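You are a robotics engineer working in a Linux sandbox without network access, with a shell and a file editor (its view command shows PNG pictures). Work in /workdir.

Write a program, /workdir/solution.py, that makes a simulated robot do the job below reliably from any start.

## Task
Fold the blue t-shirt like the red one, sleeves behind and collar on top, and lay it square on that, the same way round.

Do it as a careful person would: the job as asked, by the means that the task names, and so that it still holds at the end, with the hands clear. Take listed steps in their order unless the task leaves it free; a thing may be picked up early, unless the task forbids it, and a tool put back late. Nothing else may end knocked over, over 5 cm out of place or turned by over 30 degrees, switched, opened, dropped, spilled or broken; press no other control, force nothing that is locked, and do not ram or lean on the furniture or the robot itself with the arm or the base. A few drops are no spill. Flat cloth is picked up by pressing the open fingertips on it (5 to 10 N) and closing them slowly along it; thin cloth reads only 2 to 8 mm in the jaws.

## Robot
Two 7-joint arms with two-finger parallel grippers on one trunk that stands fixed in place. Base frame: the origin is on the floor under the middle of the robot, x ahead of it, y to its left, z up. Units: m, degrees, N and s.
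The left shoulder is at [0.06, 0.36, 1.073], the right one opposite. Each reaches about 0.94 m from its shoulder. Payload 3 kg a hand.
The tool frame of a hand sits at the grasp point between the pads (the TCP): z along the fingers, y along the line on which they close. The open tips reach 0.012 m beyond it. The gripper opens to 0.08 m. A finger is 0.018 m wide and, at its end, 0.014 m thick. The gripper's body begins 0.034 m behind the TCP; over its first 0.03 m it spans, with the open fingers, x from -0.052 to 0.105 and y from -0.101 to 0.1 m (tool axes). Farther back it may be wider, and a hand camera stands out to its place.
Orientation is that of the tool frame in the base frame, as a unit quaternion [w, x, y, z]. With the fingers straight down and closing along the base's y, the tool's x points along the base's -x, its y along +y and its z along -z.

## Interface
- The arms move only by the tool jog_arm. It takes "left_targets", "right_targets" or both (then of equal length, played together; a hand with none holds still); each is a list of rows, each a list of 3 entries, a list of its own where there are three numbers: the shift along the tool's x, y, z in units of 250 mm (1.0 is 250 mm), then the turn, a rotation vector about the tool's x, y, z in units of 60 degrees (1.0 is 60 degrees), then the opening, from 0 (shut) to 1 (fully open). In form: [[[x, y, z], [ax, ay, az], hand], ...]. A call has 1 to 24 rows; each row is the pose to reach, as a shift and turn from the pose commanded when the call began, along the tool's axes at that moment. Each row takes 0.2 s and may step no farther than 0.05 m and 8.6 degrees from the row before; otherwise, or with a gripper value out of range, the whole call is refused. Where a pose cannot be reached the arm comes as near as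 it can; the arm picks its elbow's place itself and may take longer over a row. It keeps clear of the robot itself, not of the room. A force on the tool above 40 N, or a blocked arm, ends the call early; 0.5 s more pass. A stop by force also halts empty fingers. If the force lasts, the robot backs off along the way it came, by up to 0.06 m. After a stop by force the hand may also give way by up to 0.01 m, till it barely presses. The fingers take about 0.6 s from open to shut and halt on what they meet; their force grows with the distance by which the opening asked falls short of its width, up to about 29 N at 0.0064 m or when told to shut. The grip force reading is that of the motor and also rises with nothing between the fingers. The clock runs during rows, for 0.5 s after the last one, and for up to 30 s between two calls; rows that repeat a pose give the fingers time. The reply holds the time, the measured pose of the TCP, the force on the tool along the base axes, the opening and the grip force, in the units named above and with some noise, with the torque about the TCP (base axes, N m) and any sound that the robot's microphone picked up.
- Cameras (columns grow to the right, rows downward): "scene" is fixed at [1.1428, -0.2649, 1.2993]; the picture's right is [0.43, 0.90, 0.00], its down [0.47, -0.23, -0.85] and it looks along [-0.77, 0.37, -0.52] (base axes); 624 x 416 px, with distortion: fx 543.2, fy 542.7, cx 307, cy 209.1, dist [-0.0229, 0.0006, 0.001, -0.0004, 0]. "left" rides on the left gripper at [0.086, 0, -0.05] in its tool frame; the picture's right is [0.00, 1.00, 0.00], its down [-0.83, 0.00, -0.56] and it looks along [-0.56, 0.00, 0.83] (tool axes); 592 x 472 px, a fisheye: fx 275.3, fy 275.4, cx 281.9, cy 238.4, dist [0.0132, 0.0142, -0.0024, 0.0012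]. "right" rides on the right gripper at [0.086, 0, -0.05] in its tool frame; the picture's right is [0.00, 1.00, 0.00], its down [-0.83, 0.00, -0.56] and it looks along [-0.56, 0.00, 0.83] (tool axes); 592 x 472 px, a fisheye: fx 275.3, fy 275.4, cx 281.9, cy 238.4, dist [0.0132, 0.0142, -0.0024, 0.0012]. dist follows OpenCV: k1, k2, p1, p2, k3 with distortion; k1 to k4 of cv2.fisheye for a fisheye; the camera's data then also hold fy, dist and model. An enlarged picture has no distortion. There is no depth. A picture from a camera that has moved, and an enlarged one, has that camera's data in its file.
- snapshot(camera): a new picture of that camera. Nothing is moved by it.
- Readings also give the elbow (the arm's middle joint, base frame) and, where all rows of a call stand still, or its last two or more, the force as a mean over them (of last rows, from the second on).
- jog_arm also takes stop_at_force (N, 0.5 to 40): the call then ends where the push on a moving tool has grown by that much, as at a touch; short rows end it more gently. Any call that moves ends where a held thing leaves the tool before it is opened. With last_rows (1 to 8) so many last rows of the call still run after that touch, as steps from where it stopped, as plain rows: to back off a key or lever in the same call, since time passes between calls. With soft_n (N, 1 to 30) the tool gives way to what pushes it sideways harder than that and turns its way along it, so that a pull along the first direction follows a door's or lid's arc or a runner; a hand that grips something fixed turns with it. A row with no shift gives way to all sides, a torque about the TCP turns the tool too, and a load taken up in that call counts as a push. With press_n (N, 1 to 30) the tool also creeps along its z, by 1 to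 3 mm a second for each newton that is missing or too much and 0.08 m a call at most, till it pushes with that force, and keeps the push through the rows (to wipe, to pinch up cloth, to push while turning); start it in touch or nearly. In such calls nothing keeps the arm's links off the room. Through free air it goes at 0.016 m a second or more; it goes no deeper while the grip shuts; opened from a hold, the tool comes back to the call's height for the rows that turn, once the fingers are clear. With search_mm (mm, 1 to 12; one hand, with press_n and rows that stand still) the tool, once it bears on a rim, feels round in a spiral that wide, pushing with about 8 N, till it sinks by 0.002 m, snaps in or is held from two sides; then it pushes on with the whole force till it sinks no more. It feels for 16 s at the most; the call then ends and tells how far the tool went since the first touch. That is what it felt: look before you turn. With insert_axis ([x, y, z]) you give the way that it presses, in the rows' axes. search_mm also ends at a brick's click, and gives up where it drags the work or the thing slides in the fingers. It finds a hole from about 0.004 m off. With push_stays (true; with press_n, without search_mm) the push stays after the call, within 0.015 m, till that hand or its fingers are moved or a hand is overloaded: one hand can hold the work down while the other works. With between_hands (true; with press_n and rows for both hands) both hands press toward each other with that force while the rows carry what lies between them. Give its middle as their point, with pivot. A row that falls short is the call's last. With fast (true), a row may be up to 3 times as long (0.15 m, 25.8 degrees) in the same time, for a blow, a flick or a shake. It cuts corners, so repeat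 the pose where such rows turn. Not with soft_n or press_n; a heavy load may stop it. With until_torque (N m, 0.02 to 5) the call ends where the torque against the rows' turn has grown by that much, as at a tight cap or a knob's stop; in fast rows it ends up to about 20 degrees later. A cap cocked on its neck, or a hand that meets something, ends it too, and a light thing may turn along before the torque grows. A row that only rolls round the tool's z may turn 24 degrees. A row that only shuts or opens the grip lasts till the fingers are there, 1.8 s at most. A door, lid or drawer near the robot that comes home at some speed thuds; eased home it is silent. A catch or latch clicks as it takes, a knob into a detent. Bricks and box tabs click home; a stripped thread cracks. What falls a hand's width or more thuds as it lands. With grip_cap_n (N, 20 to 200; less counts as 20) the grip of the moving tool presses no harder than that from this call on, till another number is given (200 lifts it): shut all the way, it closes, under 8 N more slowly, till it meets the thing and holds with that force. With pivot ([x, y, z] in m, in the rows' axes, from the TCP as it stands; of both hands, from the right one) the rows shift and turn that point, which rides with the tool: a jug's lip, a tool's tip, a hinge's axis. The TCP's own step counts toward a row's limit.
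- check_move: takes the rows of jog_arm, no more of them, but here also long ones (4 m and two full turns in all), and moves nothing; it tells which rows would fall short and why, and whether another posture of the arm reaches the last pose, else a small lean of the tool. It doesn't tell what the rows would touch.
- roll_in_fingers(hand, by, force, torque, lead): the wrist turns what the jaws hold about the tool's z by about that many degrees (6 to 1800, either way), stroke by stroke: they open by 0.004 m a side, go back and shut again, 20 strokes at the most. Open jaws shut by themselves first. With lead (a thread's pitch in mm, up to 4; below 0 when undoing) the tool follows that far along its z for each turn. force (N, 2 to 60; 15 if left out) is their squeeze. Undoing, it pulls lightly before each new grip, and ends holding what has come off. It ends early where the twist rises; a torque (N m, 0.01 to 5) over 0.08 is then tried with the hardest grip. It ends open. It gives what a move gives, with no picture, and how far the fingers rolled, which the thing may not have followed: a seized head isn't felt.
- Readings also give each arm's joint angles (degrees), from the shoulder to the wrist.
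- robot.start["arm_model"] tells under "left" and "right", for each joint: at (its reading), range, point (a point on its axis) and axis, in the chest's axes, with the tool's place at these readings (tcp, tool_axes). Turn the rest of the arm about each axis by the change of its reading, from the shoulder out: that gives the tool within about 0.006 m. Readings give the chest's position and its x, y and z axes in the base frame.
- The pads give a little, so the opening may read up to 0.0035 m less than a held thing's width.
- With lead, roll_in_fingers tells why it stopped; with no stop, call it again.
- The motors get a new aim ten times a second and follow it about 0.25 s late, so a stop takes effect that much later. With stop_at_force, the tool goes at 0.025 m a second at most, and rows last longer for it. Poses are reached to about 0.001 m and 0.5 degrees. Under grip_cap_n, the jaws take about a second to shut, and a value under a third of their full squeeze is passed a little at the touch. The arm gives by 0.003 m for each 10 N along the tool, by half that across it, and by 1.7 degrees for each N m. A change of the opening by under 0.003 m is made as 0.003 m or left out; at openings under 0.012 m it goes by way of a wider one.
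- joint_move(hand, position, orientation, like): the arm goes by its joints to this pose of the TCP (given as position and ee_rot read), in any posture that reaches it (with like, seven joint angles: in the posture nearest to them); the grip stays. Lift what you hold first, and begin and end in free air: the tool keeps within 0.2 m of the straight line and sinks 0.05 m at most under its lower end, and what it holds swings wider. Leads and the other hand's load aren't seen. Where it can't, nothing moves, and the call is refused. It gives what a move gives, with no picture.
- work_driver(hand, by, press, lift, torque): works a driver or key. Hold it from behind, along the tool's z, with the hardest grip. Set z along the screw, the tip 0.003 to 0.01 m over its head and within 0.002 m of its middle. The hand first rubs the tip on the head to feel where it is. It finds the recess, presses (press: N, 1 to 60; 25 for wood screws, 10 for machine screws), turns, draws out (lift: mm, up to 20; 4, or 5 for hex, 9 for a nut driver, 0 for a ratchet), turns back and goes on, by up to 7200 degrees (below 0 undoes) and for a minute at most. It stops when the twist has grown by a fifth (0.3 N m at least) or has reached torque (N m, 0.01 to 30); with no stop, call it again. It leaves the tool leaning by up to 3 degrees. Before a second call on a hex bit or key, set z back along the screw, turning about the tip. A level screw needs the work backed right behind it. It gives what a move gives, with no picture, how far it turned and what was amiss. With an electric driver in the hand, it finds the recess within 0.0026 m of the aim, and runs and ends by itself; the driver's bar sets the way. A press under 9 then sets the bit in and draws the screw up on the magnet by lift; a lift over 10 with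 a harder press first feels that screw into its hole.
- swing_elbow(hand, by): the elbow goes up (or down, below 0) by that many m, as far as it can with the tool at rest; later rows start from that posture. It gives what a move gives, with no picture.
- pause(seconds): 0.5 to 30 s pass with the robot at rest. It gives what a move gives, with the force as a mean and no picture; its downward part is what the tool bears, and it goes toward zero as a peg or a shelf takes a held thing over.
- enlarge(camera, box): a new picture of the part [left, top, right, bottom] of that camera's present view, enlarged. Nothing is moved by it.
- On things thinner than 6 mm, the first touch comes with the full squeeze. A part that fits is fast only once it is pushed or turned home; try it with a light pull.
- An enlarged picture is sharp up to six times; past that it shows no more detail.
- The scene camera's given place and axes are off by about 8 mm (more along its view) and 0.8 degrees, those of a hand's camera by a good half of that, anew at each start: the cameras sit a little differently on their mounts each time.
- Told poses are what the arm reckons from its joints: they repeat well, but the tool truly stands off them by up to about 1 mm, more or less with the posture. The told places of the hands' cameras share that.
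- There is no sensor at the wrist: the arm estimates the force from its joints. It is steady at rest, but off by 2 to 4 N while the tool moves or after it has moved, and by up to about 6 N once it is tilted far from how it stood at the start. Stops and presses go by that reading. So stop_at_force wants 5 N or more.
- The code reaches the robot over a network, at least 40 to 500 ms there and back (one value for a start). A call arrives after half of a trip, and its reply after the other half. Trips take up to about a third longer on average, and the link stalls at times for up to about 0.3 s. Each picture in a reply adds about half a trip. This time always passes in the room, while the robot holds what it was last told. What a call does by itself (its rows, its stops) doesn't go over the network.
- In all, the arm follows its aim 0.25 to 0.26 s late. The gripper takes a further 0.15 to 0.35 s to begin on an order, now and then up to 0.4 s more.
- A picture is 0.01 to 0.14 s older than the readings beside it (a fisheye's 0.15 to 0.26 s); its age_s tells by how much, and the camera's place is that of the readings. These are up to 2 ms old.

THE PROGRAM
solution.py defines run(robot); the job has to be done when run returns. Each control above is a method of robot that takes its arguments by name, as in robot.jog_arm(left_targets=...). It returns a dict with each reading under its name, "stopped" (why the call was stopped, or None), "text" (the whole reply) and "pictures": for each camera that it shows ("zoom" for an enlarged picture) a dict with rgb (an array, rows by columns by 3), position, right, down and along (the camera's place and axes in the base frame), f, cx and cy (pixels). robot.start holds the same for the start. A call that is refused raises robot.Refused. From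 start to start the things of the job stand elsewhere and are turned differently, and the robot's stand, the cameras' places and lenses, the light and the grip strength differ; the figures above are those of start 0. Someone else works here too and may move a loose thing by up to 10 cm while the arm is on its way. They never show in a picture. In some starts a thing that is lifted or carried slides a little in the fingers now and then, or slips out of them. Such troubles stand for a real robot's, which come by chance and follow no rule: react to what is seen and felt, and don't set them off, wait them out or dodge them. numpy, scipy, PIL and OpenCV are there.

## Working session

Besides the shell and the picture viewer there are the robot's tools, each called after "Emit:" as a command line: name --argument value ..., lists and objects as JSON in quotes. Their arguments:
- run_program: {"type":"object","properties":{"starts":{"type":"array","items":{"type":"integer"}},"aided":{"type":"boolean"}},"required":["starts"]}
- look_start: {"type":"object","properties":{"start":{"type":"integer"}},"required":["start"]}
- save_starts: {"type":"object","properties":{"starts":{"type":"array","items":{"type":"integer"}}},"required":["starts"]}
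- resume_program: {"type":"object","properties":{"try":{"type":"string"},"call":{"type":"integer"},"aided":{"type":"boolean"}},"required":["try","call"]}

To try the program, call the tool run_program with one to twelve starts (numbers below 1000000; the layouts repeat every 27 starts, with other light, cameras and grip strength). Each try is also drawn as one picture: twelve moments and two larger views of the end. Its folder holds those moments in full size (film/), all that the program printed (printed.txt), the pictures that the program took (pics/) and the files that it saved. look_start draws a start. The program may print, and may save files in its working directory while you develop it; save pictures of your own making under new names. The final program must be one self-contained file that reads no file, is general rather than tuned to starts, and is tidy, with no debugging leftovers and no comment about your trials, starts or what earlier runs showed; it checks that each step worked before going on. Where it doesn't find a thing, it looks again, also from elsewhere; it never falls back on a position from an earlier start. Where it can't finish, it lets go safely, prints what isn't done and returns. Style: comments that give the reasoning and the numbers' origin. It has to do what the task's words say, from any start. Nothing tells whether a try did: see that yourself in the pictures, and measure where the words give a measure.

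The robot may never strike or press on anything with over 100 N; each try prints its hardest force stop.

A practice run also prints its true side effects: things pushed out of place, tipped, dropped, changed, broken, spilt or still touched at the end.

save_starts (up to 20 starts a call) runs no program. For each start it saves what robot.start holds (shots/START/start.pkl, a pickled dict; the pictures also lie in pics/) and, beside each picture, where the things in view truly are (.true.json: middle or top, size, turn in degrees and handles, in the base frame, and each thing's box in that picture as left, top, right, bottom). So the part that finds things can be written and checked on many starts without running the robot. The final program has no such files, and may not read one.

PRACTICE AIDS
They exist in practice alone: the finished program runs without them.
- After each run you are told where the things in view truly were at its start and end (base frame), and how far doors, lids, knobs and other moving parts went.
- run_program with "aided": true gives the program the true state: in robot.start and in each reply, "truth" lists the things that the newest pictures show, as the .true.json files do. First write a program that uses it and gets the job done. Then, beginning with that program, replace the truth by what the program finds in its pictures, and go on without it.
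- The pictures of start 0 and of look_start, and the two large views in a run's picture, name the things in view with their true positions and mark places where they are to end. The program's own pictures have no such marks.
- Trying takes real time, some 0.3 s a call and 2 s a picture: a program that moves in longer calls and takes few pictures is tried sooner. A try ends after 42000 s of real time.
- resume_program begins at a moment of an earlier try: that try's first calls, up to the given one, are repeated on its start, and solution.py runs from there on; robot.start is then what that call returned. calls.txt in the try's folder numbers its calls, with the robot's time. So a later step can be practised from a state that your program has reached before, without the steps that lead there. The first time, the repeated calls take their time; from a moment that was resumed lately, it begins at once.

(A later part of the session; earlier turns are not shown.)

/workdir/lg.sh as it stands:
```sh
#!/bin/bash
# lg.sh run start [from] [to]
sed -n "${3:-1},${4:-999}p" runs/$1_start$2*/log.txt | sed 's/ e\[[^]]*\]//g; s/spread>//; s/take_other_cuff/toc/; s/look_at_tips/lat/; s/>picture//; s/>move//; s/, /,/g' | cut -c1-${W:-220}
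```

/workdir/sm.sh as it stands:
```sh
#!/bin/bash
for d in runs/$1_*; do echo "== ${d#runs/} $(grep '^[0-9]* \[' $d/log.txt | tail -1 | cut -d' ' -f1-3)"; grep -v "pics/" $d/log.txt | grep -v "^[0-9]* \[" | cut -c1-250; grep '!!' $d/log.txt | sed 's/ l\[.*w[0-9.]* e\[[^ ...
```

Emit:
run_program --starts '[109,110,111,112,113,114,115,116,117,123,127,130]' --aided true

```text
start 109: the program ran to its end; ended at 218 s after 116 calls; force stops 0; side effects: none; picture: runs/020_start109/film.png
truly, at the start (base frame, m): blue t-shirt middle [0.62, -0.026, 0.752], its own corners (two of the hem, then the upper outer ends) [[0.602, -0.079, 0.733], [0.619, -0.019, 0.732], [0.687, -0.046, 0.731], [0.507, 0.022, 0.732]], the middle of its top edge [0.627, 0.031, 0.732], 22% lying open; folded red t-shirt middle [0.416, 0.213, 0.761], turned -52.0 degrees; folded white t-shirt middle [0.425, 0.214, 0.74], turned -53.0 degrees
truly, at the end (base frame, m): blue t-shirt middle [0.691, 0.254, 0.763], its own corners (two of the hem, then the upper outer ends) [[0.56, 0.233, 0.742], [0.76, 0.279, 0.737], [0.737, 0.271, 0.731], [0.696, 0.344, 0.744]], the middle of its top edge [0.706, 0.178, 0.735], 19% lying open

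start 110: the program ran to its end; ended at 202 s after 116 calls; force stops 0; side effects: none; picture: runs/020_start110/film.png
truly, at the start (base frame, m): blue t-shirt middle [0.701, -0.114, 0.752], its own corners (two of the hem, then the upper outer ends) [[0.672, -0.162, 0.733], [0.701, -0.107, 0.732], [0.763, -0.147, 0.731], [0.6, -0.044, 0.732]], the middle of its top edge [0.719, -0.06, 0.732], 22% lying open; folded red t-shirt middle [0.499, 0.156, 0.761], turned -53.0 degrees; folded white t-shirt middle [0.508, 0.156, 0.74], turned -54.0 degrees
truly, at the end (base frame, m): blue t-shirt middle [0.598, -0.092, 0.765], its own corners (two of the hem, then the upper outer ends) [[0.674, -0.065, 0.749], [0.682, -0.164, 0.732], [0.614, -0.176, 0.731], [0.571, -0.047, 0.787]], the middle of its top edge [0.637, -0.108, 0.795], 18% lying open

start 111: the program ran to its end; ended at 195 s after 114 calls; force stops 0; side effects: none; picture: runs/020_start111/film.png
truly, at the start (base frame, m): blue t-shirt middle [0.634, -0.046, 0.752], its own corners (two of the hem, then the upper outer ends) [[0.633, -0.102, 0.733], [0.631, -0.04, 0.732], [0.704, -0.044, 0.731], [0.512, -0.035, 0.732]], the middle of its top edge [0.623, 0.011, 0.732], 22% lying open; folded red t-shirt middle [0.5, 0.188, 0.761], turned -58.0 degrees; folded white t-shirt middle [0.507, 0.189, 0.74], turned -59.0 degrees
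truly, at the end (base frame, m): blue t-shirt middle [0.582, -0.079, 0.756], its own corners (two of the hem, then the upper outer ends) [[0.657, -0.194, 0.759], [0.589, 0.046, 0.75], [0.57, 0.022, 0.749], [0.635, -0.15, 0.731]], the middle of its top edge [0.618, -0.087, 0.754], 22% lying open

start 112: the program ran to its end; ended at 231 s after 114 calls; force stops 0; side effects: none; picture: runs/020_start112/film.png
truly, at the start (base frame, m): blue t-shirt middle [0.556, 0.009, 0.752], its own corners (two of the hem, then the upper outer ends) [[0.535, -0.042, 0.733], [0.555, 0.016, 0.732], [0.622, -0.014, 0.731], [0.445, 0.063, 0.732]], the middle of its top edge [0.565, 0.066, 0.732], 22% lying open; folded red t-shirt middle [0.47, 0.283, 0.761], turned -15.0 degrees; folded white t-shirt middle [0.473, 0.286, 0.74], turned -16.0 degrees
truly, at the end (base frame, m): blue t-shirt middle [0.55, -0.001, 0.762], its own corners (two of the hem, then the upper outer ends) [[0.599, 0.071, 0.742], [0.639, 0.001, 0.747], [0.65, -0.043, 0.731], [0.497, -0.051, 0.734]], the middle of its top edge [0.616, 0.031, 0.739], 18% lying open

start 113: the program ran to its end; ended at 170 s after 87 calls; force stops 0; side effects: none; picture: runs/020_start113/film.png
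truly, at the start (base frame, m): blue t-shirt middle [0.446, -0.419, 0.752], its own corners (two of the hem, then the upper outer ends) [[0.39, -0.421, 0.733], [0.452, -0.415, 0.732], [0.452, -0.489, 0.731], [0.45, -0.296, 0.732]], the middle of its top edge [0.502, -0.404, 0.732], 22% lying open; folded red t-shirt middle [0.445, -0.12, 0.761], turned -99.0 degrees; folded white t-shirt middle [0.451, -0.127, 0.74], turned -100.0 degrees
truly, at the end (base frame, m): blue t-shirt middle [0.676, -0.037, 0.765], its own corners (two of the hem, then the upper outer ends) [[0.713, -0.048, 0.74], [0.69, -0.056, 0.731], [0.801, -0.041, 0.731], [0.602, 0.03, 0.779]], the middle of its top edge [0.657, 0.03, 0.751], 20% lying open

start 114: the program ran to its end; ended at 179 s after 112 calls; force stops 2, the hardest at 91 N; side effects: none; picture: runs/020_start114/film.png
truly, at the start (base frame, m): blue t-shirt middle [0.699, -0.142, 0.752], its own corners (two of the hem, then the upper outer ends) [[0.68, -0.194, 0.733], [0.697, -0.135, 0.732], [0.766, -0.161, 0.731], [0.585, -0.093, 0.731]], the middle of its top edge [0.705, -0.084, 0.732], 22% lying open; folded red t-shirt middle [0.498, 0.1, 0.761], turned -65.0 degrees; folded white t-shirt middle [0.501, 0.103, 0.74], turned -67.0 degrees
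truly, at the end (base frame, m): blue t-shirt middle [0.759, 0.147, 0.762], its own corners (two of the hem, then the upper outer ends) [[0.75, 0.087, 0.731], [0.767, 0.218, 0.751], [0.672, 0.193, 0.765], [0.862, 0.133, 0.731]], the middle of its top edge [0.74, 0.077, 0.738], 19% lying open

start 115: the program ran to its end; ended at 40 s after 39 calls; force stops 0; side effects: none; picture: runs/020_start115/film.png
truly, at the start (base frame, m): blue t-shirt middle [0.717, 0.09, 0.752], its own corners (two of the hem, then the upper outer ends) [[0.67, 0.06, 0.733], [0.72, 0.097, 0.732], [0.758, 0.034, 0.731], [0.658, 0.198, 0.732]], the middle of its top edge [0.758, 0.131, 0.732], 22% lying open; folded red t-shirt middle [0.781, 0.405, 0.761], turned -97.0 degrees; folded white t-shirt middle [0.787, 0.399, 0.74], turned -98.0 degrees
truly, at the end (base frame, m): blue t-shirt middle [0.717, 0.09, 0.752], its own corners (two of the hem, then the upper outer ends) [[0.67, 0.06, 0.733], [0.72, 0.097, 0.732], [0.758, 0.034, 0.731], [0.658, 0.198, 0.732]], the middle of its top edge [0.758, 0.131, 0.732], 22% lying open; folded white t-shirt middle [0.787, 0.399, 0.74], turned -98.0 degrees; folded red t-shirt middle [0.781, 0.405, 0.761], turned -97.0 degrees

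start 116: the program ran to its end; ended at 147 s after 80 calls; force stops 0; side effects: none; picture: runs/020_start116/film.png
truly, at the start (base frame, m): blue t-shirt middle [0.661, 0.014, 0.752], its own corners (two of the hem, then the upper outer ends) [[0.662, -0.041, 0.733], [0.657, 0.021, 0.732], [0.73, 0.02, 0.731], [0.538, 0.02, 0.732]], the middle of its top edge [0.647, 0.071, 0.732], 22% lying open; folded red t-shirt middle [0.512, 0.266, 0.761], turned -65.0 degrees; folded white t-shirt middle [0.516, 0.269, 0.74], turned -66.0 degrees
truly, at the end (base frame, m): blue t-shirt middle [0.658, -0.01, 0.764], its own corners (two of the hem, then the upper outer ends) [[0.702, -0.026, 0.744], [0.677, -0.023, 0.731], [0.753, -0.018, 0.734], [0.606, 0.069, 0.763]], the middle of its top edge [0.632, 0.062, 0.732], 22% lying open

start 117: the program ran to its end; ended at 218 s after 115 calls; force stops 0; side effects: none; picture: runs/020_start117/film.png
truly, at the start (base frame, m): blue t-shirt middle [0.592, -0.077, 0.752], its own corners (two of the hem, then the upper outer ends) [[0.56, -0.122, 0.733], [0.593, -0.07, 0.732], [0.651, -0.115, 0.731], [0.497, 0.001, 0.732]], the middle of its top edge [0.615, -0.024, 0.732], 22% lying open; folded red t-shirt middle [0.409, 0.202, 0.761], turned -34.0 degrees; folded white t-shirt middle [0.409, 0.213, 0.74], turned -35.0 degrees
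truly, at the end (base frame, m): blue t-shirt middle [0.546, -0.031, 0.758], its own corners (two of the hem, then the upper outer ends) [[0.574, -0.109, 0.732], [0.626, -0.039, 0.731], [0.529, -0.012, 0.731], [0.48, -0.017, 0.731]], the middle of its top edge [0.485, 0.05, 0.732], 20% lying open

start 123: the program ran to its end; ended at 204 s after 122 calls; force stops 0; side effects: none; picture: runs/020_start123/film.png
truly, at the start (base frame, m): blue t-shirt middle [0.479, -0.429, 0.752], its own corners (two of the hem, then the upper outer ends) [[0.428, -0.45, 0.733], [0.484, -0.423, 0.732], [0.51, -0.492, 0.731], [0.44, -0.312, 0.732]], the middle of its top edge [0.527, -0.396, 0.732], 22% lying open; folded red t-shirt middle [0.494, -0.092, 0.761], turned -93.0 degrees; folded white t-shirt middle [0.501, -0.094, 0.74], turned -94.0 degrees
truly, at the end (base frame, m): blue t-shirt middle [0.438, -0.199, 0.779], its own corners (two of the hem, then the upper outer ends) [[0.439, -0.169, 0.775], [0.446, -0.234, 0.731], [0.529, -0.203, 0.766], [0.387, -0.123, 0.773]], the middle of its top edge [0.487, -0.139, 0.779], 15% lying open

start 127: the program ran to its end; ended at 182 s after 114 calls; force stops 0; side effects: none; picture: runs/020_start127/film.png
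truly, at the start (base frame, m): blue t-shirt middle [0.421, -0.431, 0.752], its own corners (two of the hem, then the upper outer ends) [[0.367, -0.444, 0.733], [0.426, -0.426, 0.732], [0.44, -0.499, 0.731], [0.401, -0.31, 0.732]], the middle of its top edge [0.473, -0.406, 0.732], 22% lying open; folded red t-shirt middle [0.542, -0.147, 0.761], turned -82.0 degrees; folded white t-shirt middle [0.55, -0.139, 0.74], turned -83.0 degrees
truly, at the end (base frame, m): blue t-shirt middle [0.354, 0.029, 0.761], its own corners (two of the hem, then the upper outer ends) [[0.376, 0.064, 0.734], [0.355, -0.038, 0.765], [0.372, 0.082, 0.773], [0.365, -0.012, 0.731]], the middle of its top edge [0.342, -0.059, 0.79], 17% lying open

start 130: the program ran to its end; ended at 229 s after 121 calls; force stops 0; side effects: none; picture: runs/020_start130/film.png
truly, at the start (base frame, m): blue t-shirt middle [0.659, -0.005, 0.752], its own corners (two of the hem, then the upper outer ends) [[0.631, -0.052, 0.733], [0.659, 0.002, 0.732], [0.721, -0.037, 0.731], [0.558, 0.065, 0.732]], the middle of its top edge [0.677, 0.05, 0.732], 22% lying open; folded red t-shirt middle [0.524, 0.224, 0.761], turned -26.0 degrees; folded white t-shirt middle [0.526, 0.232, 0.74], turned -27.0 degrees
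truly, at the end (base frame, m): blue t-shirt middle [0.635, -0.015, 0.766], its own corners (two of the hem, then the upper outer ends) [[0.661, -0.064, 0.743], [0.661, -0.005, 0.731], [0.735, -0.055, 0.731], [0.59, 0.038, 0.771]], the middle of its top edge [0.708, 0.021, 0.767], 18% lying open
```

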